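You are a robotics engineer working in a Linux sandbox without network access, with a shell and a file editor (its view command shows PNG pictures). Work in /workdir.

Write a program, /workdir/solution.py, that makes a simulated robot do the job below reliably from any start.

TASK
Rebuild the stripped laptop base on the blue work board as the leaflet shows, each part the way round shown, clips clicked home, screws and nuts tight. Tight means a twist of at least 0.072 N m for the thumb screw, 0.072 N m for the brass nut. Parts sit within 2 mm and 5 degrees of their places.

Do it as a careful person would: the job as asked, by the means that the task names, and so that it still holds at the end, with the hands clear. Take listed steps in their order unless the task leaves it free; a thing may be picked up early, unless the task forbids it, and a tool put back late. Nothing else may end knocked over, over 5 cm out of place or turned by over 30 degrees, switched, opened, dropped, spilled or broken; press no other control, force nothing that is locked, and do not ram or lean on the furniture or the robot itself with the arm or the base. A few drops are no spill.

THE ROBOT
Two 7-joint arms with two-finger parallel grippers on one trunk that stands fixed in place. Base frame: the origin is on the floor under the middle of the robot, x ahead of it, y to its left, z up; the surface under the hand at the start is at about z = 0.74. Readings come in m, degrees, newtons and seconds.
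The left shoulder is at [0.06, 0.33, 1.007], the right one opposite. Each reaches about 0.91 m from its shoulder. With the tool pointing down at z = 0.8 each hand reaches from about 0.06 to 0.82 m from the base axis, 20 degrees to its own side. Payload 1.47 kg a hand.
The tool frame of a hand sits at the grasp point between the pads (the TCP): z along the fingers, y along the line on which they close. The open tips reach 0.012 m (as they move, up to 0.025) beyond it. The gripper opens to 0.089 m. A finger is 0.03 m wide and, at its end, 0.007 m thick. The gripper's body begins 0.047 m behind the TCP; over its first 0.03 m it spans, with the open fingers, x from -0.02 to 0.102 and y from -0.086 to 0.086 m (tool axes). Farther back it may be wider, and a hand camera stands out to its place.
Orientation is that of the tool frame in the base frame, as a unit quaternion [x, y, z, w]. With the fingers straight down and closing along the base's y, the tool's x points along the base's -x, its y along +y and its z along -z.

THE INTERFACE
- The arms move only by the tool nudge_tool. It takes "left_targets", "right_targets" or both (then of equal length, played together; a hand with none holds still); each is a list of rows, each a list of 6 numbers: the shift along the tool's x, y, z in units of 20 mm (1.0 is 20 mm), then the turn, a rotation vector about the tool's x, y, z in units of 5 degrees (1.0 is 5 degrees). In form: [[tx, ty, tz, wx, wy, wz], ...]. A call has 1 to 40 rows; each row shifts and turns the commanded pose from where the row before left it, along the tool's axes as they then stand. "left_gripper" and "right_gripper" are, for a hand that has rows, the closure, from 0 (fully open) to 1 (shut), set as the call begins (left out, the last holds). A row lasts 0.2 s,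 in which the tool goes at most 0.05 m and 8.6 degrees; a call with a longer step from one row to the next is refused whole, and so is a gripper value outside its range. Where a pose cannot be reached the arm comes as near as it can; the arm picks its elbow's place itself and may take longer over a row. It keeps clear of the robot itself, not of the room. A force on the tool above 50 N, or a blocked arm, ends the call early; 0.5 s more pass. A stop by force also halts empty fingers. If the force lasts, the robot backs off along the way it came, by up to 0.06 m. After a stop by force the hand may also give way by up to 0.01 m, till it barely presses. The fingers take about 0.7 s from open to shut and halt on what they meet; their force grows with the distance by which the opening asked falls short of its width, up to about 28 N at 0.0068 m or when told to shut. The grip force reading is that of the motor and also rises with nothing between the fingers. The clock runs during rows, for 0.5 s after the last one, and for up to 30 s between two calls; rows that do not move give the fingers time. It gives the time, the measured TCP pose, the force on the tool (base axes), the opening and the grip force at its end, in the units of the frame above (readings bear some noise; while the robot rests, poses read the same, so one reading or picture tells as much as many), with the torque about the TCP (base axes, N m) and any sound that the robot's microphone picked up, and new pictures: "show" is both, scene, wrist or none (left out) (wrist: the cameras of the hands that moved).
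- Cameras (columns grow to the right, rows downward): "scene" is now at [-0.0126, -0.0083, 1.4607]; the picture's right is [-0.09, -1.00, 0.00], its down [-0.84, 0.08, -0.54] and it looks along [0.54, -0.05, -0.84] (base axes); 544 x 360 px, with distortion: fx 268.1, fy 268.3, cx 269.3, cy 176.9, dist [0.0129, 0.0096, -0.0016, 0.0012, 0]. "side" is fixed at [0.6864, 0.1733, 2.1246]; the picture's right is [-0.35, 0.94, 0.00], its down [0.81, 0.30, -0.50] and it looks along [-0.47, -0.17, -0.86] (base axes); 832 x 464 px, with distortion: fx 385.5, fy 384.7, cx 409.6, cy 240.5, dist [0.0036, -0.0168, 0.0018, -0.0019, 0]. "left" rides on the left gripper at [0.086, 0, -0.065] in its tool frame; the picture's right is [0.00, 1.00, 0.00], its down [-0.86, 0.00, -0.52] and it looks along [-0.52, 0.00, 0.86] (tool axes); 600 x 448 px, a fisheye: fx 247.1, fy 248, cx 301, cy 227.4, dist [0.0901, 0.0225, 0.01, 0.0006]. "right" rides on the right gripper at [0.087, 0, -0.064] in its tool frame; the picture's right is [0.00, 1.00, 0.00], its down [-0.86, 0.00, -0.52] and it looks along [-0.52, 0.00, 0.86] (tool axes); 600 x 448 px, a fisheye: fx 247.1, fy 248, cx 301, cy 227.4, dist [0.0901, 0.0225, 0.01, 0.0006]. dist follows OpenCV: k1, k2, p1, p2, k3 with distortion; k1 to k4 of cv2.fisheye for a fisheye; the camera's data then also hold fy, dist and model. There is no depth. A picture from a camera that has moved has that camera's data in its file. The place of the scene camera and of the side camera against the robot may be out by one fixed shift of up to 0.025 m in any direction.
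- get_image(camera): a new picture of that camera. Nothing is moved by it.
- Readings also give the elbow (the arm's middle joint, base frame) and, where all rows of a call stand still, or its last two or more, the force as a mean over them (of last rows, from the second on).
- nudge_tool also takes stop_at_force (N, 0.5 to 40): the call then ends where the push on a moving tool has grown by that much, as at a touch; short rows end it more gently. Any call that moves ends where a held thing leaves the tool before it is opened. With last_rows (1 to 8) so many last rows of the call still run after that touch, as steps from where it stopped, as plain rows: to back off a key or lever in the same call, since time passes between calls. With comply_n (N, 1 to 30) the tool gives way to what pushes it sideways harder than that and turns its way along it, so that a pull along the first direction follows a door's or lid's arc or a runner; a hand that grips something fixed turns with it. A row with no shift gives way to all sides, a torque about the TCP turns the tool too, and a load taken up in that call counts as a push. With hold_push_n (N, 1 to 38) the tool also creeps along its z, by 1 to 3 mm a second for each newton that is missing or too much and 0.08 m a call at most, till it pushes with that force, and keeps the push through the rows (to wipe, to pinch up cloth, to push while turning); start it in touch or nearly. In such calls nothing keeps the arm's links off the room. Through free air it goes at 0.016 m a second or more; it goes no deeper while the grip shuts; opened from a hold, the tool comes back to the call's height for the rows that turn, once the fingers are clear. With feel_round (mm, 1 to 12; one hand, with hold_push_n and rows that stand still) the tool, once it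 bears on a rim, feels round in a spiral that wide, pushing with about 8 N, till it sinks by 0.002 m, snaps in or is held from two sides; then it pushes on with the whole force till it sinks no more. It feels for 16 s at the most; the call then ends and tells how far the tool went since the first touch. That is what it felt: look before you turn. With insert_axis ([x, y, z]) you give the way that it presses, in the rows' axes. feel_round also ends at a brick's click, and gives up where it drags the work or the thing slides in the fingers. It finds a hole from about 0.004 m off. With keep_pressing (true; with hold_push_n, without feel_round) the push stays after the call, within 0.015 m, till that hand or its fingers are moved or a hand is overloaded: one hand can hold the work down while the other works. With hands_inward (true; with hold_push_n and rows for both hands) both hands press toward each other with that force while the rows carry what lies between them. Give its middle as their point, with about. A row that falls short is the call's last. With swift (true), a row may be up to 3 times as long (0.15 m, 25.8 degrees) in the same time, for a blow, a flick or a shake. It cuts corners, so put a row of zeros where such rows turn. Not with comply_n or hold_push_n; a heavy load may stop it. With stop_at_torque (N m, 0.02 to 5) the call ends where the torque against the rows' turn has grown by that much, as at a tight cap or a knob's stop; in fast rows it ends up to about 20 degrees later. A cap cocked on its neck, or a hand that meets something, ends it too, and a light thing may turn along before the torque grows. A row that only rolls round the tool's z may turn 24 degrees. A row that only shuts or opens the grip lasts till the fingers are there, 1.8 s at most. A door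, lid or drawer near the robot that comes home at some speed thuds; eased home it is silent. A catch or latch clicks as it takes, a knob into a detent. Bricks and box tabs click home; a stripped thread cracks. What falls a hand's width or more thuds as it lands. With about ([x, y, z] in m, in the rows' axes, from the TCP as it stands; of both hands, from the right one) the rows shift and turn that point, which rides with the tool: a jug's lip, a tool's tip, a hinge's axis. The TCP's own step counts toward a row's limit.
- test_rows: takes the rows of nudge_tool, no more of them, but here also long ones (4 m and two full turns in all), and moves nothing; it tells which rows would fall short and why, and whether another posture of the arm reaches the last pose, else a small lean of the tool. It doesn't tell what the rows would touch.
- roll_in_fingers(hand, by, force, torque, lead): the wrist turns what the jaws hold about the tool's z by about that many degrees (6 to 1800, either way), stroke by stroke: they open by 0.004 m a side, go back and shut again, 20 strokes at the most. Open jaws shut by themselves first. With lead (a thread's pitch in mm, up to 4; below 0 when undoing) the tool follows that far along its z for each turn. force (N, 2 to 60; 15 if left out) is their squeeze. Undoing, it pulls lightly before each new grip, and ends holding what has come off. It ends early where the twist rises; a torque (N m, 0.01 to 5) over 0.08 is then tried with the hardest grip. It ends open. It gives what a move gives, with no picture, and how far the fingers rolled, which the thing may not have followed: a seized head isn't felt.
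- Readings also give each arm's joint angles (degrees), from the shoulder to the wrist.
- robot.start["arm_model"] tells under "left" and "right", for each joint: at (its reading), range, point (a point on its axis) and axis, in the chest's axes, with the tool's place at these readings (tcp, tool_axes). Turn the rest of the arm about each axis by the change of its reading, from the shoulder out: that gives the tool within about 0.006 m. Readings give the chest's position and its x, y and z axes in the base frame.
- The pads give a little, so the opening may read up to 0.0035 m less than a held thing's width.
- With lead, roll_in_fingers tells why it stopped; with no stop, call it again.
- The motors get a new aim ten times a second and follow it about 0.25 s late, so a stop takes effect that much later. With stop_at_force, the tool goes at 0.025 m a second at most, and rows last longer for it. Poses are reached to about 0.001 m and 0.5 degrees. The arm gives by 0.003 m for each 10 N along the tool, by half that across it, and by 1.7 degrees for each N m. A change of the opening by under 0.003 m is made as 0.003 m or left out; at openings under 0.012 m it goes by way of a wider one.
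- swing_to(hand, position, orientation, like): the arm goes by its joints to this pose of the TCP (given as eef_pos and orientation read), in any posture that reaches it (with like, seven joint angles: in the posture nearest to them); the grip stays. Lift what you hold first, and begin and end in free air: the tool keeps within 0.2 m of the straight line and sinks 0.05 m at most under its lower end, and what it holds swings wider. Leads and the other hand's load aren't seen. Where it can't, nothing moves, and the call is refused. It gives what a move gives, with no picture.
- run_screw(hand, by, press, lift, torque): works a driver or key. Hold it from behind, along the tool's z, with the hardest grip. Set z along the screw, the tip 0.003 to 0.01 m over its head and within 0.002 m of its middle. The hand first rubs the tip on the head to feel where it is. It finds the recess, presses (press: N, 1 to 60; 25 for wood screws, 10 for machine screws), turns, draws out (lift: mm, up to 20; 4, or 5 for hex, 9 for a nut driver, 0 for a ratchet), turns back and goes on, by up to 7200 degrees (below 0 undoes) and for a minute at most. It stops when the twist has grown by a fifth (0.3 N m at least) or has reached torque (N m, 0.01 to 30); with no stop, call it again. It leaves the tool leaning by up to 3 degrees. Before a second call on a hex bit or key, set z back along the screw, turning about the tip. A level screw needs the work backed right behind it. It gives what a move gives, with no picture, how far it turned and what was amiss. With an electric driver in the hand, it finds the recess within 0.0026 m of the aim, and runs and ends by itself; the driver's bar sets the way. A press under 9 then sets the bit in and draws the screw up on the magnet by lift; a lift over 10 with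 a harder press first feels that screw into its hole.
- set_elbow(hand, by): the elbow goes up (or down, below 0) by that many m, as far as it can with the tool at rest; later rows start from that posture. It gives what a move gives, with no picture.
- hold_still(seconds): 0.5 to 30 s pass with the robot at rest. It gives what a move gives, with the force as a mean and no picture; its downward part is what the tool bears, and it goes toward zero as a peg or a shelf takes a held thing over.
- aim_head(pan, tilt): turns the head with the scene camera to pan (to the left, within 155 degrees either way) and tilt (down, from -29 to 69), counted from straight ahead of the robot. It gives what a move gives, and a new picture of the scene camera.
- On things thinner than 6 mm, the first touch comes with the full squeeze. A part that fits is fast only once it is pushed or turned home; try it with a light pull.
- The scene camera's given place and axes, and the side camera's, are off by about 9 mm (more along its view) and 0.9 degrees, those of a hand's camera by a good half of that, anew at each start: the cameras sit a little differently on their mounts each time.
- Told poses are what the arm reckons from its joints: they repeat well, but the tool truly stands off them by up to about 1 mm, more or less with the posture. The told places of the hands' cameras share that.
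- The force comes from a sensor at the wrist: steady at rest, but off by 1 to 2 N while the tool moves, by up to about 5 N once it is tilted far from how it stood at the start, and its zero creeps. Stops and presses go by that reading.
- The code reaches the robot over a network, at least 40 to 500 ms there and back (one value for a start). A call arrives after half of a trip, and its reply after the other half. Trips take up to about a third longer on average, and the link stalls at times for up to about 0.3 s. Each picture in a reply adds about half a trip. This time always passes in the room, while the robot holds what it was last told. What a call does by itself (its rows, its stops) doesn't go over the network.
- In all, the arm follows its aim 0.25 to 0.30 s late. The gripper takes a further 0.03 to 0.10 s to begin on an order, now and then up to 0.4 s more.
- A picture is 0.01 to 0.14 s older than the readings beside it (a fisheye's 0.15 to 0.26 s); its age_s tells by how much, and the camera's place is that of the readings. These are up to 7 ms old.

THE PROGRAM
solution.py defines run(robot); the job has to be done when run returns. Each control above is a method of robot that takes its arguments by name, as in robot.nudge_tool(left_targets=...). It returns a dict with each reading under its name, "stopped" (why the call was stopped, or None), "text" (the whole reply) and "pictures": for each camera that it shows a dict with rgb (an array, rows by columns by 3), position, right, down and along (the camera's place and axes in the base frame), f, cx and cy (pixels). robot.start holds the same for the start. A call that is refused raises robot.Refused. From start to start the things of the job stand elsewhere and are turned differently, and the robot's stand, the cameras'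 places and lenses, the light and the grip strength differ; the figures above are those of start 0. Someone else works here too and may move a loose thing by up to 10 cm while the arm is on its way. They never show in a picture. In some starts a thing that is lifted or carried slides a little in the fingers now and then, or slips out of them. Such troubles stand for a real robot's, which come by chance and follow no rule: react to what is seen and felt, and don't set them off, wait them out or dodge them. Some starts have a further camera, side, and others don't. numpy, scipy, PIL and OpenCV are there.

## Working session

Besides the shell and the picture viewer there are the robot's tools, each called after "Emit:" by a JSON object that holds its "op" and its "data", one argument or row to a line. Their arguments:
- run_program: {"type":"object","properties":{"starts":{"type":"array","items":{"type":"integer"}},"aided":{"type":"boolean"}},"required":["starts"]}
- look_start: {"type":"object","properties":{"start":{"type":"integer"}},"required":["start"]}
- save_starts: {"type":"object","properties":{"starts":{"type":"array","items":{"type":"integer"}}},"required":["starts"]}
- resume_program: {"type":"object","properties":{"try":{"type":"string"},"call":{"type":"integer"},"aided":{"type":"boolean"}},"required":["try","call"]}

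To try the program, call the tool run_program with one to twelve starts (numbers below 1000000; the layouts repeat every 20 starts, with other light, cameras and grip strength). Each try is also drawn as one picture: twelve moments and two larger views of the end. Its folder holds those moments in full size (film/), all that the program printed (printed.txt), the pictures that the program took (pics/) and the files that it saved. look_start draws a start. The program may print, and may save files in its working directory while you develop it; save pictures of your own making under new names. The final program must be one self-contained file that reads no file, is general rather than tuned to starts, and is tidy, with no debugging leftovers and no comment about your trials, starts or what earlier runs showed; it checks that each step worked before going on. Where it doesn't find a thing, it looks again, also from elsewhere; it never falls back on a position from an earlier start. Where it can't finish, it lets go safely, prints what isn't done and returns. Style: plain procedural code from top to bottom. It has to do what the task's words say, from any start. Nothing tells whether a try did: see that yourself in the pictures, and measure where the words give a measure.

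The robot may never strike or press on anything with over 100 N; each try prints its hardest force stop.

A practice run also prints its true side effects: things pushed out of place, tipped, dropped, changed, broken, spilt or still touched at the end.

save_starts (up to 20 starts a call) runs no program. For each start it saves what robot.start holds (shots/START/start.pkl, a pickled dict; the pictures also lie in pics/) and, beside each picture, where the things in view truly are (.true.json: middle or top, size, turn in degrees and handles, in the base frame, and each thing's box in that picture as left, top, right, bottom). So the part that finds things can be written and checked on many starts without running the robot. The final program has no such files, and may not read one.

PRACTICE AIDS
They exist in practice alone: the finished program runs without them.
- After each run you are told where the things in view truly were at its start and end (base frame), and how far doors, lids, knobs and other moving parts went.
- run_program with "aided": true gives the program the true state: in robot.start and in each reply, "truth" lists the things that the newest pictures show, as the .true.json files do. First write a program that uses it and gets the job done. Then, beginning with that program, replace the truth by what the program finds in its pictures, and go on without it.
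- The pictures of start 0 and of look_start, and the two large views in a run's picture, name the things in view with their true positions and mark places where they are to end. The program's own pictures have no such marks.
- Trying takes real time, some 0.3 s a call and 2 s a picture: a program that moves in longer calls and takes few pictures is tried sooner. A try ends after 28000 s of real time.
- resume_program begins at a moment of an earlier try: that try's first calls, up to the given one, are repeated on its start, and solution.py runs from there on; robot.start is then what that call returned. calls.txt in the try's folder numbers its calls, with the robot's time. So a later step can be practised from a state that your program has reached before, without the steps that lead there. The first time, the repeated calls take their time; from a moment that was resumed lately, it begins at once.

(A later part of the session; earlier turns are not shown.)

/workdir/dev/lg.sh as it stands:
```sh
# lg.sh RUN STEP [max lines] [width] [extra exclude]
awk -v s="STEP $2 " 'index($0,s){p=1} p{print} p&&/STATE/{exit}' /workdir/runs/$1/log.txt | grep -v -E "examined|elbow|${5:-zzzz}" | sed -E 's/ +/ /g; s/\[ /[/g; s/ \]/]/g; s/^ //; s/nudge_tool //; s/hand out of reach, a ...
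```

Emit:
{"op": "run_program", "data": {
  "starts": [100,112,113,104,109,102,105,108,114,115,101,103],
  "aided": true
}}

```text
start 100: the program ran to its end; ended at 334 s after 150 calls; force stops 0; side effects: none; picture: runs/013_start100/film.png
truly, at the start (base frame, m): laptop speaker middle [0.382, 0.252, 0.754], turned -94.0 degrees; laptop speaker middle [0.452, 0.357, 0.754], turned -94.0 degrees; red port card middle [0.425, 0.125, 0.76], turned -90.0 degrees; orange switch card middle [0.418, 0.265, 0.76], turned -90.0 degrees; laptop mainboard middle [0.558, -0.37, 0.77], turned -90.0 degrees; socket processor middle [0.335, -0.152, 0.757], turned -90.0 degrees; laptop heat sink middle [0.41, -0.315, 0.761], turned -90.0 degrees; laptop fan middle [0.352, -0.508, 0.753], turned 88.0 degrees; power jack middle [0.312, 0.243, 0.754], turned -163.0 degrees; small drive middle [0.51, 0.135, 0.752], turned -90.0 degrees; thumb screw middle [0.487, 0.358, 0.754], turned 88.0 degrees; thumb screw middle [0.281, 0.273, 0.746], turned -34.0 degrees; brass nut middle [0.485, -0.466, 0.753], turned -30.0 degrees; brass nut middle [0.314, -0.292, 0.753], turned -47.0 degrees; laptop memory middle [0.335, 0.038, 0.758], turned -90.0 degrees; laptop memory middle [0.335, -0.064, 0.758], turned -90.0 degrees
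truly, at the end (base frame, m): laptop speaker middle [0.4, 0.02, 0.757], turned -90.0 degrees; laptop speaker middle [0.4, -0.18, 0.757], turned -90.0 degrees; red port card middle [0.425, 0.125, 0.76], turned -90.0 degrees; orange switch card middle [0.418, 0.265, 0.76], turned -90.0 degrees; laptop mainboard middle [0.472, -0.138, 0.766], turned -90.0 degrees; socket processor middle [0.335, -0.152, 0.757], turned -90.0 degrees; laptop heat sink middle [0.41, -0.315, 0.761], turned -90.0 degrees; laptop fan middle [0.352, -0.508, 0.753], turned 88.0 degrees; power jack middle [0.312, 0.243, 0.754], turned -163.0 degrees; small drive middle [0.51, 0.135, 0.752], turned -90.0 degrees; brass nut middle [0.485, -0.466, 0.753], turned -30.0 degrees; laptop memory middle [0.444, -0.1, 0.764], turned -90.0 degrees; laptop memory middle [0.496, -0.1, 0.764], turned -90.0 degrees; radio card middle [0.335, -0.218, 0.757], turned -90.0 degrees; clock cell middle [0.342, 0.12, 0.758], turned -90.0 degrees; long battery middle [0.592, 0.21, 0.757], turned -90.0 degrees

start 112: the program ran to its end; ended at 71 s after 44 calls; force stops 0; side effects: none; picture: runs/013_start112/film.png
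truly, at the start (base frame, m): laptop speaker middle [0.546, 0.492, 0.754], turned 19.0 degrees; laptop speaker middle [0.414, 0.502, 0.754], turned -7.0 degrees; red port card middle [0.475, 0.275, 0.76], turned -90.0 degrees; orange switch card middle [0.468, 0.415, 0.76], turned -90.0 degrees; laptop mainboard middle [0.608, -0.22, 0.77], turned -90.0 degrees; socket processor middle [0.385, -0.002, 0.757], turned -90.0 degrees; laptop heat sink middle [0.46, -0.165, 0.761], turned -90.0 degrees; laptop fan middle [0.335, -0.216, 0.752], turned -124.0 degrees; power jack middle [0.582, 0.434, 0.754], turned -27.0 degrees; small drive middle [0.56, 0.285, 0.752], turned -90.0 degrees; thumb screw middle [0.354, 0.435, 0.754], turned -84.0 degrees; thumb screw middle [0.358, 0.283, 0.754], turned 19.0 degrees; brass nut middle [0.321, 0.028, 0.745], turned -69.0 degrees; brass nut middle [0.46, -0.307, 0.753], turned 120.0 degrees; laptop memory middle [0.385, 0.188, 0.758], turned -90.0 degrees; laptop memory middle [0.385, 0.086, 0.758], turned -90.0 degrees
truly, at the end (base frame, m): laptop speaker middle [0.546, 0.492, 0.754], turned 19.0 degrees; laptop speaker middle [0.414, 0.502, 0.754], turned -7.0 degrees; red port card middle [0.475, 0.275, 0.76], turned -90.0 degrees; orange switch card middle [0.468, 0.415, 0.76], turned -90.0 degrees; laptop mainboard middle [0.608, -0.22, 0.77], turned -90.0 degrees; socket processor middle [0.385, -0.002, 0.757], turned -90.0 degrees; laptop heat sink middle [0.46, -0.165, 0.761], turned -90.0 degrees; laptop fan middle [0.335, -0.216, 0.752], turned -124.0 degrees; power jack middle [0.582, 0.434, 0.754], turned -27.0 degrees; small drive middle [0.56, 0.285, 0.752], turned -90.0 degrees; thumb screw middle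 [0.354, 0.435, 0.754], turned -84.0 degrees; brass nut middle [0.321, 0.028, 0.745], turned -69.0 degrees; brass nut middle [0.46, -0.307, 0.753], turned 120.0 degrees; laptop memory middle [0.385, 0.188, 0.758], turned -90.0 degrees; laptop memory middle [0.385, 0.086, 0.758], turned -90.0 degrees; radio card middle [0.385, -0.068, 0.757], turned -90.0 degrees
Traceback (most recent call last):
  File "solution.py", line 2017, in run
    for i in PLANS[L]:
             ~~~~~^^^
KeyError: 18

start 113: the program ran to its end; ended at 83 s after 44 calls; force stops 0; side effects: none; picture: runs/013_start113/film.png
truly, at the start (base frame, m): laptop speaker middle [0.387, 0.357, 0.754], turned 0.0 degrees; laptop speaker middle [0.311, 0.276, 0.754], turned -53.0 degrees; red port card middle [0.375, 0.125, 0.76], turned -90.0 degrees; orange switch card middle [0.368, 0.265, 0.76], turned -90.0 degrees; laptop mainboard middle [0.508, -0.37, 0.77], turned -90.0 degrees; socket processor middle [0.285, -0.152, 0.757], turned -90.0 degrees; laptop heat sink middle [0.36, -0.315, 0.761], turned -90.0 degrees; laptop fan middle [0.342, -0.525, 0.752], turned 162.0 degrees; power jack middle [0.48, 0.249, 0.754], turned -150.0 degrees; small drive middle [0.46, 0.135, 0.752], turned -90.0 degrees; thumb screw middle [0.247, -0.044, 0.754], turned -87.0 degrees; thumb screw middle [0.398, 0.196, 0.754], turned -108.0 degrees; brass nut middle [0.369, -0.399, 0.753], turned 177.0 degrees; brass nut middle [0.233, -0.417, 0.745], turned -124.0 degrees; laptop memory middle [0.285, 0.038, 0.758], turned -90.0 degrees; laptop memory middle [0.285, -0.064, 0.758], turned -90.0 degrees
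truly, at the end (base frame, m): laptop speaker middle [0.387, 0.357, 0.754], turned 0.0 degrees; laptop speaker middle [0.311, 0.276, 0.754], turned -53.0 degrees; red port card middle [0.375, 0.125, 0.76], turned -90.0 degrees; orange switch card middle [0.368, 0.265, 0.76], turned -90.0 degrees; laptop mainboard middle [0.508, -0.37, 0.77], turned -90.0 degrees; socket processor middle [0.285, -0.152, 0.757], turned -90.0 degrees; laptop heat sink middle [0.36, -0.315, 0.761], turned -90.0 degrees; laptop fan middle [0.342, -0.525, 0.752], turned 162.0 degrees; power jack middle [0.48, 0.249, 0.754], turned -150.0 degrees; small drive middle [0.46, 0.135, 0.752], turned -90.0 degrees; thumb screw middle [0.399, 0.194, 0.754], turned -71.0 degrees; brass nut middle [0.369, -0.399, 0.753], turned 177.0 degrees; brass nut middle [0.233, -0.417, 0.745], turned -124.0 degrees; laptop memory middle [0.285, 0.038, 0.758], turned -90.0 degrees; laptop memory middle [0.285, -0.064, 0.758], turned -90.0 degrees; radio card middle [0.285, -0.218, 0.757], turned -90.0 degrees
Traceback (most recent call last):
  File "solution.py", line 2017, in run
    for i in PLANS[L]:
             ~~~~~^^^
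KeyError: 16

start 104: the program ran to its end; ended at 74 s after 44 calls; force stops 0; side effects: none; picture: runs/013_start104/film.png
truly, at the start (base frame, m): laptop speaker middle [0.254, 0.327, 0.754], turned 42.0 degrees; laptop speaker middle [0.266, 0.414, 0.754], turned -129.0 degrees; red port card middle [0.375, 0.275, 0.76], turned -90.0 degrees; orange switch card middle [0.368, 0.415, 0.76], turned -90.0 degrees; laptop mainboard middle [0.508, -0.22, 0.77], turned -90.0 degrees; socket processor middle [0.285, -0.002, 0.757], turned -90.0 degrees; laptop heat sink middle [0.334, -0.176, 0.761], turned -82.0 degrees; laptop fan middle [0.306, -0.351, 0.753], turned 27.0 degrees; power jack middle [0.223, 0.189, 0.748], turned -170.0 degrees; small drive middle [0.46, 0.285, 0.752], turned -90.0 degrees; thumb screw middle [0.408, 0.479, 0.754], turned -18.0 degrees; thumb screw middle [0.338, 0.359, 0.754], turned -57.0 degrees; brass nut middle [0.434, -0.359, 0.753], turned 80.0 degrees; brass nut middle [0.25, -0.07, 0.753], turned 111.0 degrees; laptop memory middle [0.285, 0.188, 0.758], turned -90.0 degrees; laptop memory middle [0.285, 0.086, 0.758], turned -90.0 degrees
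truly, at the end (base frame, m): laptop speaker middle [0.254, 0.327, 0.754], turned 42.0 degrees; laptop speaker middle [0.266, 0.414, 0.754], turned -129.0 degrees; red port card middle [0.375, 0.275, 0.76], turned -90.0 degrees; orange switch card middle [0.368, 0.415, 0.76], turned -90.0 degrees; laptop mainboard middle [0.508, -0.22, 0.77], turned -90.0 degrees; socket processor middle [0.285, -0.002, 0.757], turned -90.0 degrees; laptop heat sink middle [0.334, -0.176, 0.761], turned -82.0 degrees; laptop fan middle [0.306, -0.351, 0.753], turned 27.0 degrees; power jack middle [0.223, 0.189, 0.748], turned -170.0 degrees; small drive middle [0.46, 0.285, 0.752], turned -90.0 degrees; thumb screw middle [0.409, 0.48, 0.754], turned 42.0 degrees; thumb screw middle [0.34, 0.359, 0.754], turned -18.0 degrees; brass nut middle [0.434, -0.359, 0.753], turned 80.0 degrees; brass nut middle [0.25, -0.07, 0.753], turned 111.0 degrees; laptop memory middle [0.285, 0.188, 0.758], turned -90.0 degrees; laptop memory middle [0.285, 0.086, 0.758], turned -90.0 degrees
Traceback (most recent call last):
  File "solution.py", line 2017, in run
    for i in PLANS[L]:
             ~~~~~^^^
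KeyError: 11

start 109: the program ran to its end; ended at 553 s after 256 calls; force stops 0; side effects: lt nut is still touched; picture: runs/013_start109/film.png
truly, at the start (base frame, m): laptop speaker middle [0.485, 0.415, 0.753], turned -15.0 degrees; laptop speaker middle [0.393, 0.208, 0.754], turned -172.0 degrees; red port card middle [0.475, 0.175, 0.76], turned -90.0 degrees; orange switch card middle [0.468, 0.315, 0.76], turned -90.0 degrees; laptop mainboard middle [0.608, -0.32, 0.77], turned -90.0 degrees; socket processor middle [0.385, -0.102, 0.757], turned -90.0 degrees; laptop heat sink middle [0.46, -0.265, 0.761], turned -90.0 degrees; laptop fan middle [0.471, -0.375, 0.753], turned -144.0 degrees; power jack middle [0.317, 0.339, 0.747], turned -60.0 degrees; small drive middle [0.56, 0.185, 0.752], turned -90.0 degrees; thumb screw middle [0.386, 0.324, 0.754], turned -84.0 degrees; thumb screw middle [0.371, 0.247, 0.754], turned 100.0 degrees; brass nut middle [0.404, -0.444, 0.753], turned -178.0 degrees; brass nut middle [0.328, -0.426, 0.746], turned -66.0 degrees; laptop memory middle [0.385, 0.088, 0.758], turned -90.0 degrees; laptop memory middle [0.385, -0.014, 0.758], turned -90.0 degrees
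truly, at the end (base frame, m): laptop speaker middle [0.485, 0.415, 0.753], turned -15.0 degrees; laptop speaker middle [0.393, 0.208, 0.754], turned -172.0 degrees; red port card middle [0.475, 0.175, 0.76], turned -90.0 degrees; orange switch card middle [0.468, 0.315, 0.76], turned -90.0 degrees; laptop mainboard middle [0.522, -0.089, 0.766], turned -90.0 degrees; socket processor middle [0.532, -0.123, 0.764], turned -90.0 degrees; laptop heat sink middle [0.574, -0.132, 0.764], turned -90.0 degrees; laptop fan middle [0.471, -0.375, 0.753], turned -144.0 degrees; power jack middle [0.317, 0.339, 0.747], turned -60.0 degrees; small drive middle [0.56, 0.185, 0.752], turned -90.0 degrees; thumb screw middle [0.387, 0.323, 0.754], turned -57.0 degrees; thumb screw middle [0.372, 0.248, 0.754], turned 59.0 degrees; brass nut middle [0.532, -0.095, 0.774], turned -172.0 degrees; brass nut middle [0.431, 0.023, 0.938], turned 179.0 degrees; laptop memory middle [0.385, 0.088, 0.758], turned -90.0 degrees; laptop memory middle [0.385, -0.014, 0.758], turned -90.0 degrees
Traceback (most recent call last):
  File "solution.py", line 2019, in run
    note("STEP", i, STEPS[i][0]); ok = do_step(STEPS[i]); save_state(i)
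                                       ~~~~~~~^^^^^^^^^^
  File "solution.py", line 1947, in do_step
    hand = plan["hand"] if seated(thing, step) and not thing.pop("loose_in_seat", False) else move_part(thing, step, plan)
                                                                                              ~~~~~~~~~^^^^^^^^^^^^^^^^^^^
  File "solution.py", line 1925, in move_part
    plan = hand_over(thing, plan, seat_of(step))
  File "solution.py", line 1706, in hand_over
    views.append(look(taker))
                 ~~~~^^^^^^^
  File "solution.py", line 1976, in look
    view = _look(camera)
  File "solution.py", line 768, in look
    return make_view(camera, ask("get_image", camera=camera)["pictures"][camera])
                             ~~~^^^^^^^^^^^^^^^^^^^^^^^^^^^^
  File "solution.py", line 1967, in ask
    if time.time() - DEV["t0"] > LIMIT: note("TIME LIMIT"); raise TimeoutError("dev time limit")
                                                            ^^^^^^^^^^^^^^^^^^^^^^^^^^^^^^^^^^^^
TimeoutError: dev time limit

start 102: the program ran to its end; ended at 482 s after 192 calls; force stops 0; side effects: lt screw is still touched; picture: runs/013_start102/film.png
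truly, at the start (base frame, m): laptop speaker middle [0.632, 0.429, 0.748], turned -1.0 degrees; laptop speaker middle [0.412, 0.364, 0.754], turned 158.0 degrees; red port card middle [0.525, 0.175, 0.76], turned -90.0 degrees; orange switch card middle [0.518, 0.315, 0.76], turned -90.0 degrees; laptop mainboard middle [0.658, -0.32, 0.77], turned -90.0 degrees; socket processor middle [0.435, -0.102, 0.757], turned -90.0 degrees; laptop heat sink middle [0.51, -0.265, 0.761], turned -90.0 degrees; laptop fan middle [0.42, -0.397, 0.753], turned -52.0 degrees; power jack middle [0.423, 0.209, 0.754], turned -61.0 degrees; small drive middle [0.61, 0.185, 0.752], turned -90.0 degrees; thumb screw middle [0.575, 0.375, 0.754], turned -13.0 degrees; thumb screw middle [0.532, 0.358, 0.754], turned 153.0 degrees; brass nut middle [0.468, -0.459, 0.753], turned 0.0 degrees; brass nut middle [0.413, -0.204, 0.753], turned -87.0 degrees; laptop memory middle [0.435, 0.088, 0.758], turned -90.0 degrees; laptop memory middle [0.435, -0.014, 0.758], turned -90.0 degrees
truly, at the end (base frame, m): laptop speaker middle [0.632, 0.429, 0.748], turned -1.0 degrees; laptop speaker middle [0.412, 0.364, 0.754], turned 158.0 degrees; red port card middle [0.525, 0.175, 0.76], turned -90.0 degrees; orange switch card middle [0.518, 0.315, 0.76], turned -90.0 degrees; laptop mainboard middle [0.571, -0.089, 0.766], turned -90.0 degrees; socket processor middle [0.435, -0.102, 0.757], turned -90.0 degrees; laptop heat sink middle [0.51, -0.265, 0.761], turned -90.0 degrees; laptop fan middle [0.42, -0.397, 0.753], turned -52.0 degrees; power jack middle [0.423, 0.209, 0.754], turned -61.0 degrees; small drive middle [0.61, 0.185, 0.752], turned -90.0 degrees; thumb screw middle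 [0.617, -0.096, 0.764], turned -92.0 degrees; thumb screw middle [0.525, -0.008, 0.762], turned -165.0 degrees; laptop memory middle [0.435, 0.088, 0.758], turned -90.0 degrees; laptop memory middle [0.435, -0.014, 0.758], turned -90.0 degrees; radio card middle [0.435, -0.168, 0.757], turned -90.0 degrees; clock cell middle [0.442, 0.17, 0.758], turned -90.0 degrees
Traceback (most recent call last):
  File "solution.py", line 2019, in run
    note("STEP", i, STEPS[i][0]); ok = do_step(STEPS[i]); save_state(i)
                                       ~~~~~~~^^^^^^^^^^
  File "solution.py", line 1947, in do_step
    hand = plan["hand"] if seated(thing, step) and not thing.pop("loose_in_seat", False) else move_part(thing, step, plan)
                                                                                              ~~~~~~~~~^^^^^^^^^^^^^^^^^^^
  File "solution.py", line 1928, in move_part
    elif plan and put(thing, step, plan):
                  ~~~^^^^^^^^^^^^^^^^^^^
  File "solution.py", line 1803, in put
    if not holds(plan) or landed and (name not in THREADED or start_thread(hand) or name == "screw"):
                                                              ~~~~~~~~~~~~^^^^^^
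  File "solution.py", line 1763, in start_thread
    move({hand: [end @ shift(0, 0, -2.5)]}, stride=2.5, rest=2)
    ~~~~^^^^^^^^^^^^^^^^^^^^^^^^^^^^^^^^^^^^^^^^^^^^^^^^^^^^^^^
  File "solution.py", line 665, in move
    reply = play({hand: mine[first:first + 41] for hand, mine in poses.items()}, **options)
  File "solution.py", line 628, in play
    reply = ask("nudge_tool", **options)
  File "solution.py", line 1967, in ask
    if time.time() - DEV["t0"] > LIMIT: note("TIME LIMIT"); raise TimeoutError("dev time limit")
                                                            ^^^^^^^^^^^^^^^^^^^^^^^^^^^^^^^^^^^^
TimeoutError: dev time limit

start 105: the program ran to its end; ended at 723 s after 440 calls; force stops 1, the hardest at 50 N; side effects: none; picture: runs/013_start105/film.png
truly, at the start (base frame, m): laptop speaker middle [0.501, 0.513, 0.754], turned 149.0 degrees; laptop speaker middle [0.575, 0.468, 0.754], turned 75.0 degrees; red port card middle [0.475, 0.275, 0.76], turned -90.0 degrees; orange switch card middle [0.468, 0.415, 0.76], turned -90.0 degrees; laptop mainboard middle [0.608, -0.22, 0.77], turned -90.0 degrees; socket processor middle [0.385, -0.002, 0.757], turned -90.0 degrees; laptop heat sink middle [0.381, -0.164, 0.753], turned -176.0 degrees; laptop fan middle [0.486, -0.177, 0.753], turned 138.0 degrees; power jack middle [0.324, 0.327, 0.747], turned 67.0 degrees; small drive middle [0.56, 0.285, 0.752], turned -90.0 degrees; thumb screw middle [0.395, 0.434, 0.754], turned 36.0 degrees; thumb screw middle [0.556, 0.406, 0.754], turned -40.0 degrees; brass nut middle [0.39, -0.321, 0.753], turned 8.0 degrees; brass nut middle [0.501, -0.365, 0.753], turned -102.0 degrees; laptop memory middle [0.385, 0.188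, 0.758], turned -90.0 degrees; laptop memory middle [0.385, 0.086, 0.758], turned -90.0 degrees
truly, at the end (base frame, m): laptop speaker middle [0.45, -0.03, 0.757], turned 90.0 degrees; laptop speaker middle [0.451, 0.171, 0.757], turned 90.0 degrees; red port card middle [0.475, 0.275, 0.76], turned -90.0 degrees; orange switch card middle [0.468, 0.415, 0.76], turned -90.0 degrees; laptop mainboard middle [0.523, 0.013, 0.766], turned -90.0 degrees; socket processor middle [0.385, -0.002, 0.757], turned -90.0 degrees; laptop heat sink middle [0.381, -0.164, 0.753], turned -176.0 degrees; laptop fan middle [0.486, -0.177, 0.753], turned 138.0 degrees; power jack middle [0.324, 0.327, 0.747], turned 67.0 degrees; small drive middle [0.56, 0.285, 0.752], turned -90.0 degrees; thumb screw middle [0.395, 0.434, 0.754], turned 36.0 degrees; thumb screw middle [0.556, 0.406, 0.754], turned -40.0 degrees; brass nut middle [0.39, -0.321, 0.753], turned 8.0 degrees; brass nut middle [0.501, -0.365, 0.753], turned -102.0 degrees; laptop memory middle [0.547, 0.051, 0.764], turned -90.0 degrees; laptop memory middle [0.487, -0.104, 0.762], turned -135.0 degrees
Traceback (most recent call last):
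  File "solution.py", line 2019, in run
    note("STEP", i, STEPS[i][0]); ok = do_step(STEPS[i]); save_state(i)
                                       ~~~~~~~^^^^^^^^^^
  File "solution.py", line 1938, in do_step
    thing = next_part(step, leads)
  File "solution.py", line 1916, in next_part
    world["things"] += [{**lead, "guessed": True} for lead in itertools.islice(leads, 1)]
                                                              ~~~~~~~~~~~~~~~~^^^^^^^^^^
  File "solution.py", line 1523, in look_for
    found = search(name, survey_round(centre), 2, centre, (125, 125), (0, 10))
                         ~~~~~~~~~~~~^^^^^^^^
  File "solution.py", line 1514, in survey_round
    travel(hand, overlooking(hand, point + offset, 125, easy_wrist(hand)), FULL_GAP)
    ~~~~~~^^^^^^^^^^^^^^^^^^^^^^^^^^^^^^^^^^^^^^^^^^^^^^^^^^^^^^^^^^^^^^^^^^^^^^^^^^
  File "solution.py", line 1356, in travel
    reply = move({hand: stops + [pose]}, None if gap is None else {hand: gap}, stride, rest)
  File "solution.py", line 665, in move
    reply = play({hand: mine[first:first + 41] for hand, mine in poses.items()}, **options)
  File "solution.py", line 628, in play
    reply = ask("nudge_tool", **options)
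  File "solution.py", line 1967, in ask
    if time.time() - DEV["t0"] > LIMIT: note("TIME LIMIT"); raise TimeoutError("dev time limit")
                                                            ^^^^^^^^^^^^^^^^^^^^^^^^^^^^^^^^^^^^
TimeoutError: dev time limit

start 108: the program ran to its end; ended at 257 s after 164 calls; force stops 0; side effects: none; picture: runs/013_start108/film.png
truly, at the start (base frame, m): laptop speaker middle [0.57, 0.504, 0.754], turned 88.0 degrees; laptop speaker middle [0.33, 0.292, 0.752], turned 55.0 degrees; red port card middle [0.475, 0.275, 0.76], turned -90.0 degrees; orange switch card middle [0.468, 0.415, 0.76], turned -90.0 degrees; laptop mainboard middle [0.608, -0.22, 0.77], turned -90.0 degrees; socket processor middle [0.385, -0.002, 0.757], turned -90.0 degrees; laptop heat sink middle [0.344, -0.377, 0.75], turned 17.0 degrees; laptop fan middle [0.466, -0.258, 0.753], turned 14.0 degrees; power jack middle [0.33, 0.45, 0.746], turned -164.0 degrees; small drive middle [0.56, 0.285, 0.752], turned -90.0 degrees; thumb screw middle [0.425, 0.44, 0.754], turned 15.0 degrees; thumb screw middle [0.426, 0.242, 0.754], turned -86.0 degrees; brass nut middle [0.327, -0.153, 0.745], turned -114.0 degrees; brass nut middle [0.365, -0.121, 0.753], turned -65.0 degrees; laptop memory middle [0.385, 0.188, 0.758], turned -90.0 degrees; laptop memory middle [0.385, 0.086, 0.758], turned -90.0 degrees
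truly, at the end (base frame, m): laptop speaker middle [0.57, 0.504, 0.754], turned 88.0 degrees; laptop speaker middle [0.33, 0.292, 0.752], turned 55.0 degrees; red port card middle [0.475, 0.275, 0.76], turned -90.0 degrees; orange switch card middle [0.468, 0.415, 0.76], turned -90.0 degrees; laptop mainboard middle [0.523, 0.012, 0.766], turned -90.0 degrees; socket processor middle [0.532, -0.022, 0.764], turned -90.0 degrees; laptop heat sink middle [0.344, -0.377, 0.75], turned 17.0 degrees; laptop fan middle [0.466, -0.258, 0.753], turned 14.0 degrees; power jack middle [0.33, 0.45, 0.746], turned -164.0 degrees; small drive middle [0.56, 0.285, 0.752], turned -90.0 degrees; thumb screw middle [0.425, 0.44, 0.754], turned 15.0 degrees; thumb screw middle [0.426, 0.242, 0.754], turned -86.0 degrees; brass nut middle [0.327, -0.153, 0.745], turned -114.0 degrees; brass nut middle [0.365, -0.121, 0.753], turned -65.0 degrees; laptop memory middle [0.385, 0.188, 0.758], turned -90.0 degrees; laptop memory middle [0.385, 0.086, 0.758], turned -90.0 degrees
FAILED 11 heat sink

start 114: the program ran to its end; ended at 533 s after 246 calls; force stops 0; side effects: none; picture: runs/013_start114/film.png
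truly, at the start (base frame, m): laptop speaker middle [0.391, 0.41, 0.754], turned 38.0 degrees; laptop speaker middle [0.526, 0.313, 0.754], turned 73.0 degrees; red port card middle [0.475, 0.225, 0.76], turned -90.0 degrees; orange switch card middle [0.468, 0.365, 0.76], turned -90.0 degrees; laptop mainboard middle [0.608, -0.27, 0.77], turned -90.0 degrees; socket processor middle [0.385, -0.052, 0.757], turned -90.0 degrees; laptop heat sink middle [0.418, -0.211, 0.759], turned 62.0 degrees; laptop fan middle [0.458, -0.431, 0.751], turned -150.0 degrees; power jack middle [0.329, 0.319, 0.746], turned 99.0 degrees; small drive middle [0.56, 0.235, 0.752], turned -90.0 degrees; thumb screw middle [0.342, 0.083, 0.754], turned -90.0 degrees; thumb screw middle [0.532, 0.457, 0.754], turned -12.0 degrees; brass nut middle [0.329, -0.367, 0.745], turned -41.0 degrees; brass nut middle [0.416, -0.295, 0.753], turned 11.0 degrees; laptop memory middle [0.385, 0.138, 0.758], turned -90.0 degrees; laptop memory middle [0.385, 0.036, 0.758], turned -90.0 degrees
truly, at the end (base frame, m): laptop speaker middle [0.391, 0.41, 0.754], turned 38.0 degrees; laptop speaker middle [0.526, 0.313, 0.754], turned 73.0 degrees; red port card middle [0.475, 0.225, 0.76], turned -90.0 degrees; orange switch card middle [0.468, 0.365, 0.76], turned -90.0 degrees; laptop mainboard middle [0.522, -0.038, 0.766], turned -90.0 degrees; socket processor middle [0.532, -0.072, 0.764], turned -90.0 degrees; laptop heat sink middle [0.574, -0.081, 0.764], turned -90.0 degrees; laptop fan middle [0.458, -0.431, 0.751], turned -150.0 degrees; power jack middle [0.329, 0.319, 0.746], turned 99.0 degrees; small drive middle [0.56, 0.235, 0.752], turned -90.0 degrees; thumb screw middle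 [0.342, 0.081, 0.754], turned -80.0 degrees; thumb screw middle [0.534, 0.456, 0.754], turned -17.0 degrees; brass nut middle [0.532, -0.1, 0.775], turned -82.0 degrees; brass nut middle [0.532, -0.044, 0.774], turned -158.0 degrees; laptop memory middle [0.385, 0.138, 0.758], turned -90.0 degrees; laptop memory middle [0.385, 0.036, 0.758], turned -90.0 degrees
Traceback (most recent call last):
  File "solution.py", line 2019, in run
    note("STEP", i, STEPS[i][0]); ok = do_step(STEPS[i]); save_state(i)
                                       ~~~~~~~^^^^^^^^^^
  File "solution.py", line 1948, in do_step
    if hand and secure(thing, step, hand):
                ~~~~~~^^^^^^^^^^^^^^^^^^^
  File "solution.py", line 1894, in secure
    return tighten(step, hand) and inspect(thing, step, hand) and seated(thing, step, 1.5)
           ~~~~~~~^^^^^^^^^^^^
  File "solution.py", line 1878, in tighten
    text = ask("roll_in_fingers", hand=hand, by=120, force=25, torque=0.12, lead=0.05)["text"]
           ~~~^^^^^^^^^^^^^^^^^^^^^^^^^^^^^^^^^^^^^^^^^^^^^^^^^^^^^^^^^^^^^^^^^^^^^^^^
  File "solution.py", line 1967, in ask
    if time.time() - DEV["t0"] > LIMIT: note("TIME LIMIT"); raise TimeoutError("dev time limit")
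                                                            ^^^^^^^^^^^^^^^^^^^^^^^^^^^^^^^^^^^^
TimeoutError: dev time limit

start 115: the program ran to its end; ended at 76 s after 44 calls; force stops 0; side effects: none; picture: runs/013_start115/film.png
truly, at the start (base frame, m): laptop speaker middle [0.44, 0.387, 0.754], turned 1.0 degrees; laptop speaker middle [0.373, 0.289, 0.748], turned 87.0 degrees; red port card middle [0.525, 0.225, 0.76], turned -90.0 degrees; orange switch card middle [0.518, 0.365, 0.76], turned -90.0 degrees; laptop mainboard middle [0.658, -0.27, 0.77], turned -90.0 degrees; socket processor middle [0.435, -0.052, 0.757], turned -90.0 degrees; laptop heat sink middle [0.485, -0.215, 0.761], turned -67.0 degrees; laptop fan middle [0.517, -0.349, 0.753], turned -39.0 degrees; power jack middle [0.641, 0.421, 0.754], turned 61.0 degrees; small drive middle [0.609, 0.248, 0.752], turned -13.0 degrees; thumb screw middle [0.613, 0.454, 0.754], turned -128.0 degrees; thumb screw middle [0.45, 0.439, 0.754], turned 136.0 degrees; brass nut middle [0.413, -0.298, 0.753], turned 101.0 degrees; brass nut middle [0.482, -0.419, 0.753], turned 75.0 degrees; laptop memory middle [0.435, 0.138, 0.758], turned -90.0 degrees; laptop memory middle [0.435, 0.036, 0.758], turned -90.0 degrees
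truly, at the end (base frame, m): laptop speaker middle [0.44, 0.387, 0.754], turned 1.0 degrees; laptop speaker middle [0.373, 0.289, 0.748], turned 87.0 degrees; red port card middle [0.525, 0.225, 0.76], turned -90.0 degrees; orange switch card middle [0.518, 0.365, 0.76], turned -90.0 degrees; laptop mainboard middle [0.658, -0.27, 0.77], turned -90.0 degrees; socket processor middle [0.435, -0.052, 0.757], turned -90.0 degrees; laptop heat sink middle [0.485, -0.215, 0.761], turned -67.0 degrees; laptop fan middle [0.517, -0.349, 0.753], turned -39.0 degrees; power jack middle [0.641, 0.421, 0.754], turned 61.0 degrees; small drive middle [0.609, 0.248, 0.752], turned -13.0 degrees; thumb screw middle [0.614, 0.452, 0.754], turned -43.0 degrees; thumb screw middle [0.451, 0.44, 0.754], turned 47.0 degrees; brass nut middle [0.413, -0.298, 0.753], turned 101.0 degrees; brass nut middle [0.482, -0.419, 0.753], turned 75.0 degrees; laptop memory middle [0.435, 0.138, 0.758], turned -90.0 degrees; laptop memory middle [0.435, 0.036, 0.758], turned -90.0 degrees
Traceback (most recent call last):
  File "solution.py", line 2017, in run
    for i in PLANS[L]:
             ~~~~~^^^
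KeyError: 10

start 101: the program ran to its end; ended at 566 s after 255 calls; force stops 0; side effects: none; picture: runs/013_start101/film.png
truly, at the start (base frame, m): laptop speaker middle [0.269, 0.43, 0.754], turned -172.0 degrees; laptop speaker middle [0.386, 0.306, 0.754], turned -166.0 degrees; red port card middle [0.375, 0.225, 0.76], turned -90.0 degrees; orange switch card middle [0.368, 0.365, 0.76], turned -90.0 degrees; laptop mainboard middle [0.508, -0.27, 0.77], turned -90.0 degrees; socket processor middle [0.285, -0.052, 0.757], turned -90.0 degrees; laptop heat sink middle [0.36, -0.215, 0.761], turned -90.0 degrees; laptop fan middle [0.385, -0.335, 0.753], turned -90.0 degrees; power jack middle [0.248, 0.181, 0.754], turned -6.0 degrees; small drive middle [0.46, 0.235, 0.752], turned -90.0 degrees; thumb screw middle [0.244, 0.301, 0.754], turned 142.0 degrees; thumb screw middle [0.474, 0.423, 0.754], turned 148.0 degrees; brass nut middle [0.321, -0.434, 0.745], turned 152.0 degrees; brass nut middle [0.27, -0.175, 0.753], turned 100.0 degrees; laptop memory middle [0.285, 0.138, 0.758], turned -90.0 degrees; laptop memory middle [0.285, 0.036, 0.758], turned -90.0 degrees
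truly, at the end (base frame, m): laptop speaker middle [0.269, 0.43, 0.754], turned -172.0 degrees; laptop speaker middle [0.386, 0.306, 0.754], turned -166.0 degrees; red port card middle [0.375, 0.225, 0.76], turned -90.0 degrees; orange switch card middle [0.368, 0.365, 0.76], turned -90.0 degrees; laptop mainboard middle [0.421, -0.039, 0.766], turned -90.0 degrees; socket processor middle [0.285, -0.052, 0.757], turned -90.0 degrees; laptop heat sink middle [0.36, -0.215, 0.761], turned -90.0 degrees; laptop fan middle [0.384, -0.335, 0.753], turned -90.0 degrees; power jack middle [0.248, 0.181, 0.754], turned -6.0 degrees; small drive middle [0.46, 0.235, 0.752], turned -90.0 degrees; thumb screw middle [0.375, 0.042, 0.762], turned 132.0 degrees; thumb screw middle [0.474, 0.424, 0.754], turned 59.0 degrees; brass nut middle [0.27, -0.175, 0.753], turned 100.0 degrees; laptop memory middle [0.285, 0.138, 0.758], turned -90.0 degrees; laptop memory middle [0.285, 0.036, 0.758], turned -90.0 degrees; radio card middle [0.285, -0.118, 0.757], turned -90.0 degrees
Traceback (most recent call last):
  File "solution.py", line 2019, in run
    note("STEP", i, STEPS[i][0]); ok = do_step(STEPS[i]); save_state(i)
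                                       ~~~~~~~^^^^^^^^^^
  File "solution.py", line 1941, in do_step
    plan = approach(thing, seat_of(step))
  File "solution.py", line 1566, in approach
    travel(hand, above(hand, thing, plan["tool"]), FULL_GAP)
    ~~~~~~^^^^^^^^^^^^^^^^^^^^^^^^^^^^^^^^^^^^^^^^^^^^^^^^^^
  File "solution.py", line 1356, in travel
    reply = move({hand: stops + [pose]}, None if gap is None else {hand: gap}, stride, rest)
  File "solution.py", line 665, in move
    reply = play({hand: mine[first:first + 41] for hand, mine in poses.items()}, **options)
  File "solution.py", line 628, in play
    reply = ask("nudge_tool", **options)
  File "solution.py", line 1967, in ask
    if time.time() - DEV["t0"] > LIMIT: note("TIME LIMIT"); raise TimeoutError("dev time limit")
                                                            ^^^^^^^^^^^^^^^^^^^^^^^^^^^^^^^^^^^^
TimeoutError: dev time limit

start 103: the program ran to its end; ended at 511 s after 199 calls; force stops 0; side effects: lt nut is still touched; picture: runs/013_start103/film.png
truly, at the start (base frame, m): laptop speaker middle [0.629, 0.496, 0.754], turned 82.0 degrees; laptop speaker middle [0.564, 0.511, 0.754], turned -122.0 degrees; red port card middle [0.525, 0.325, 0.76], turned -90.0 degrees; orange switch card middle [0.518, 0.465, 0.76], turned -90.0 degrees; laptop mainboard middle [0.658, -0.17, 0.77], turned -90.0 degrees; socket processor middle [0.435, 0.048, 0.757], turned -90.0 degrees; laptop heat sink middle [0.44, -0.098, 0.753], turned -83.0 degrees; laptop fan middle [0.452, -0.328, 0.752], turned -173.0 degrees; power jack middle [0.455, 0.354, 0.754], turned -26.0 degrees; small drive middle [0.61, 0.335, 0.752], turned -90.0 degrees; thumb screw middle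 [0.46, 0.542, 0.754], turned -95.0 degrees; thumb screw middle [0.437, 0.472, 0.754], turned -30.0 degrees; brass nut middle [0.392, -0.202, 0.753], turned -45.0 degrees; brass nut middle [0.54, -0.317, 0.753], turned 150.0 degrees; laptop memory middle [0.435, 0.238, 0.758], turned -90.0 degrees; laptop memory middle [0.435, 0.136, 0.758], turned -90.0 degrees
truly, at the end (base frame, m): laptop speaker middle [0.629, 0.496, 0.754], turned 82.0 degrees; laptop speaker middle [0.564, 0.511, 0.754], turned -122.0 degrees; red port card middle [0.525, 0.325, 0.76], turned -90.0 degrees; orange switch card middle [0.518, 0.465, 0.76], turned -90.0 degrees; laptop mainboard middle [0.573, 0.061, 0.766], turned -90.0 degrees; socket processor middle [0.583, 0.027, 0.764], turned -90.0 degrees; laptop heat sink middle [0.625, 0.018, 0.763], turned -89.0 degrees; laptop fan middle [0.453, -0.329, 0.751], turned -174.0 degrees; power jack middle [0.455, 0.354, 0.754], turned -26.0 degrees; small drive middle [0.61, 0.335, 0.752], turned -90.0 degrees; thumb screw middle [0.461, 0.54, 0.754], turned -68.0 degrees; thumb screw middle [0.439, 0.471, 0.754], turned -49.0 degrees; brass nut middle [0.583, 0.055, 0.774], turned -39.0 degrees; brass nut middle [0.583, -0.001, 0.774], turned 129.0 degrees; laptop memory middle [0.435, 0.238, 0.758], turned -90.0 degrees; laptop memory middle [0.435, 0.136, 0.758], turned -90.0 degrees
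Traceback (most recent call last):
  File "solution.py", line 2019, in run
    note("STEP", i, STEPS[i][0]); ok = do_step(STEPS[i]); save_state(i)
                                       ~~~~~~~^^^^^^^^^^
  File "solution.py", line 1948, in do_step
    if hand and secure(thing, step, hand):
                ~~~~~~^^^^^^^^^^^^^^^^^^^
  File "solution.py", line 1894, in secure
    return tighten(step, hand) and inspect(thing, step, hand) and seated(thing, step, 1.5)
           ~~~~~~~^^^^^^^^^^^^
  File "solution.py", line 1877, in tighten
    roll(hand, point, wrist, 19)
    ~~~~^^^^^^^^^^^^^^^^^^^^^^^^
  File "solution.py", line 699, in roll
    return play({hand: [aim_of(hand)] * 2 + poses}, **{f"{hand}_gripper": closure(gap)}, **options)
  File "solution.py", line 628, in play
    reply = ask("nudge_tool", **options)
  File "solution.py", line 1967, in ask
    if time.time() - DEV["t0"] > LIMIT: note("TIME LIMIT"); raise TimeoutError("dev time limit")
                                                            ^^^^^^^^^^^^^^^^^^^^^^^^^^^^^^^^^^^^
TimeoutError: dev time limit
```

```bash
cd /workdir/runs; for r in 013*; do echo "$r: $(grep -E 'STEP|FAILED|STATE|LIMIT' $r/log.txt | awk '{ if ($4=="STEP") printf " [%s@%d", $5, $3; else if ($4=="STATE") printf " r%s]", $7; else printf " %s", $4}')"; done
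```

```text
013_start100:  r517] [1@89 r703] [2@155 r853] [7@192 r1007] [14@230 r1246] [15@278 r1522]
013_start101:  r465] [7@76 r640] [8@139 TIME
013_start102:  r545] [7@79 r715] [8@142 r2570] [9@421 TIME
013_start103:  r495] [7@87 r675] [10@153 r861] [11@189 r1041] [12@231 r2126] [13@391 TIME
013_start104:  r547]
013_start105:  r489] [1@75 r652] [2@135 r780] [7@171 r919] [14@203 r1774] [15@429 TIME
013_start108:  r391] [7@68 r547] [10@126 r676] [11@154 r981] FAILED
013_start109:  r417] [7@69 r582] [10@129 r723] [11@160 r843] [12@188 r1849] [13@332 TIME
013_start112:  r432]
013_start113:  r490]
013_start114:  r496] [7@78 r665] [10@141 r822] [11@170 r1300] [12@282 r2315] [13@431 TIME
013_start115:  r498]
```

```bash
cd /workdir/dev; sh lg.sh 013_start102 8 70 170 "host"; sh lg.sh 013_start102 9 70 170 "host"
```

```text
64 p029 142.6 STEP 8 screw
67 p030 154.8 plan left hand over [[-21.44 0.3 -10.4] r[0.6 90. -0.6]] 21.37 0.57 0.79
69 p031 158.1 plan left hand over [[-21.44 0.51 -10.4] r[1.1 90. -1.1]] 21.37 0.50 0.65
71 p031 162.4 down -0.03 [-0.29 0.35 0.03] 21.90 [-0.6 0.6 0.]
72 p031 163.8 shut [[0.29 -0.12 -0.03] r[-0. -0. -0.1]] 12.10 [-0.6 0.6 -0.1] 20.2
73 p032 163.8 in hand [-0.34 -0.1 -0.22] [-0. -0.38 0.14]
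75 p032 169.3 UNWIND 0 [[-284.43 -160.21 -567.43] r[-68.1 -21.5 130.6]] [80.9 25.5 -113.3 138.6 29. 55.7 2.9]
79 p033 179.9 offered [3.38 -0.33 0.57] 0.86 [[-44.81 0.76 -33.4] r[-0.3 0.5 0.2]]
81 p034 182.1 offered [1.2 -0.39 -0.29] 0.80 [[-0.82 0.09 -19.5] r[0.1 0.5 -0.1]]
83 p034 185.6 down -0.03 [0.53 0.51 0.03] 20.40 [0.3 -0.5 0.9]
84 p034 186.9 shut [[-0.61 0.09 0.03] r[-0.1 0. 0.]] 12.10 [-0.7 -0.5 0.5] 18.6
85 p035 186.9 in hand [-0.07 -0.01 0.68] [0. 0.13 -0.]
93 p037 201.0 slip 0.31 0.32 [1.34 -0.06 -1.83] [-0.03 0.67 0.01]
94 p037 204.4 touch [[-0.43 0.83 3.73] r[-0. 0.2 -0.1]] [-0.1 -0.2 0.6] [0.01 0. 0.] 12.10
95 p037 215.8 !! the right went: [-0.0005, -0.001, -0.0028] | stopped in row 3 (right hand): it sank and bears again, or is held from two sides; 
95 p037 215.8 felt [[0.35 -0.68 1.04] r[-0.6 -0.2 -0.3]] [0.4 0.3 1.]
96 p037 217.2 eased [[0.35 -0.68 1.04] r[-0.6 -0.2 -0.3]] [-0.1 -0.6 0.2]
97 p037 221.5 turned [[0.15 -0.32 0.7] r[-0.2 -0.3 -120.1]] [0.8 0.3 2.6] [0.06 0.06 0.01]
98 p037 223.3 pulled [[0.01 -0.37 -0.8] r[-0.3 0. -120.]] [1.4 -0.3 -4.]
104 p039 229.7 CHECK screw [[0.84 0.43 2.1] r[0.5 0.1 -30.2]] 0.63 4.30 TRUE [86. 72. 13.] yaw -105.0 tilt 0
106 p039 235.1 set -0.44 6.02 [-0.1 -0.2 0.3] [83.8 52.3 -61. 101.4 52.6 60.3 88.1]
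108 p039 242.6 stroke 49.67 [0.35 -0.03 -0.24] 12.10 [2.6 1.2 0.1] [0.04 -0.08 0.01]
110 p039 252.1 stroke 49.48 [0.75 0.57 -0.34] 12.10 [3.2 1.8 -0.1] [0.11 -0.09 0.03]
112 p039 262.0 stroke 49.77 [0.75 0.97 -0.04] 12.10 [1.9 1.6 0.1] [0.1 -0.05 0.01]
114 p039 271.1 stroke 49.64 [0.35 0.37 -0.34] 12.10 [1.8 0.1 0.3] [0.05 -0.14 0.01]
116 p039 282.5 !! roll_in_fingers fingers rolled: 120.0 | strokes: 2
116 p039 282.5 rolled [0.45 0.67 -0.14] 18.90 [0.1 -0.2 0.1] [67.4 38. -37.6 103.7 30.2 48.7 80.5]
118 p039 290.0 stroke 49.56 [0.45 0.47 -0.14] 12.10 [2.3 2.8 0.1] [0.09 0.01 0.02]
120 p039 298.4 stroke 49.71 [0.45 0.57 0.06] 12.10 [3.6 2.9 0.3] [0.09 -0.05 0.03]
122 p039 307.9 stroke 49.72 [0.25 -0.73 -0.04] 12.40 [0.8 -1.2 1.1] [0.02 -0.04 0.03]
124 p039 314.0 !! stopped in row 5 (right hand): the torque grew by the amount asked; 
124 p039 314.0 stroke 277.87 [1.05 -0.33 0.06] 12.10 [0.6 -0.8 1.3] [0.04 -0.05 -0.02]
126 p039 329.8 !! roll_in_fingers fingers rolled: 21.0 | strokes: 2 | stopped: the twist at the wrist rose to the torque asked for
126 p039 329.8 rolled [-1.45 1.27 0.06] 18.90 [0.1 0. 0.2] [57.3 34. -25.3 104.5 19.5 46. 46.5]
128 p039 344.7 !! roll_in_fingers fingers rolled: 21.0 | strokes: 2 | stopped: the twist at the wrist rose to the torque asked for
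128 p039 344.7 rolled [0.75 -0.03 0.26] 18.90 [-0.3 -0.1 0.2] [45.9 31.7 -12.5 105.1 9.2 44. -2.6]
132 p041 348.8 CHECK screw [[0.26 -0. 6.7] r[0.3 0.8 -30.]] 0.50 3.49 TRUE [86. 72. 11.] yaw -162.0 tilt 0
134 p042 351.0 plan right put [[-0. -0. 31.43] r[127.3 127.3 0.]] 21.30 0.02 0.59
136 p043 353.9 plan right put [[0. 0. 31.43] r[127.3 127.3 -0.]] 21.30 0.02 0.55
138 p043 358.4 down -0.04 [-0.43 0.04 0.04] 21.30 [0.1 0. 0.2]
139 p043 359.6 shut [[0.4 -0.18 -0.03] r[0.1 -0.1 0.2]] 4.40 [-0.2 -0.2 0.] 0.1
144 p044 372.1 plan left put [[0. -0. 31.43] r[127.3 127.3 0.]] 21.30 0.09 0.58
146 p045 375.0 plan left put [[-0. -0. 31.43] r[127.3 127.3 0.]] 21.30 0.03 0.52
150 p047 380.0 CHECK screw [[0.73 0.91 0.12] r[0.2 0.2 -27.6]] 0.59 2.74 TRUE [86. 72. 11.] yaw -162.0 tilt 0
152 p047 385.3 set 0.09 6.00 [-0.2 0.8 0.] [42.2 33.1 -7.1 101.8 5.5 45.5 101.6]
154 p047 389.1 !! stopped in row 4 (left hand): the torque grew by the amount asked; 
154 p047 389.1 stroke 304.93 [0.23 -0.77 0.29] 12.10 [0.6 0.2 0.1] [-0.11 -0.04 -0.04]
156 p047 403.9 !! roll_in_fingers fingers rolled: 1.0 | strokes: 2 | stopped: the twist at the wrist rose to the torque asked for
156 p047 403.9 rolled [0.53 0.33 0.39] 18.90 [-0.5 0.6 0.3] [25.5 33.4 11.9 101.9 -9. 45.6 10.9]
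158 p047 417.1 !! roll_in_fingers fingers rolled: 1.0 | strokes: 2 | stopped: the twist at the wrist rose to the torque asked for
158 p047 417.1 rolled [0.13 0.03 -0.71] 18.90 [-0.3 0.6 0.] [19.4 34.4 18.9 101.7 -14.8 46.2 -23.]
162 p049 421.1 CHECK screw [[0.71 0.67 -0.3] r[0.3 0.3 -27.6]] 0.56 3.54 TRUE [86. 72. 11.] yaw -165.0 tilt 0
162 p049 421.1 STATE 8 real 2570
162 p049 421.1 STEP 9 screw
164 p050 425.1 plan left hand over [[-21.44 0.29 -10.4] r[0.6 90. -0.6]] 21.37 0.00 0.78
166 p051 428.4 plan left hand over [[-21.44 0.51 -10.4] r[1.1 90. -1.1]] 21.37 0.02 0.56
168 p051 433.2 down -0.07 [-0.92 0.01 0.07] 21.90 [-0.4 0.5 0.]
169 p051 434.4 shut [[0.73 0.04 -0.17] r[-0.1 -0.2 0.1]] 12.10 [-0.4 0.6 0.] 20.7
170 p052 434.4 in hand [0.03 -0.06 0.15] [-0.01 0.37 0.02]
174 p053 446.4 offered [1.77 0.46 0.5] 0.60 [[-44.17 -2.22 -31.28] r[0.3 0. 0.2]]
174 p053 446.4 UNWIND 0 [[-44.17 -2.22 -9.28] r[0.3 0. 0.2]] [162.2 -65.1 -119.4 105.2 3.3 13.5 -81.5]
178 p054 454.9 offered [0.82 0.4 0.57] 0.72 [[-0.44 0.06 -21.43] r[-0.4 0.3 0.3]]
180 p054 458.7 down 0.56 [0.15 0.52 -0.56] 20.40 [0.1 -0.2 0.2]
181 p054 459.9 shut [[-0.46 -0.02 0.28] r[-0. -0.2 0.1]] 12.10 [-1.7 -0.4 0.8] 18.8
182 p055 459.9 in hand [-0.01 -0.06 0.28] [-0.02 0.28 0.01]
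190 p057 473.7 slip 0.37 0.47 [-2.74 0.05 1.59] [0.02 0.27 -0.01]
191 p057 477.3 touch [[0.13 -0.01 2.53] r[-0.1 0. -0.]] [0.4 -0.2 0.5] [0.03 0.03 -0.01] 12.10
192 p057 481.7 turned [[-0.52 -0.55 0.6] r[-0.1 -0.4 -104.7]] [0.9 0.6 2.8] [0.05 -0.11 0.01]
193 p057 481.7 TIME LIMIT
```

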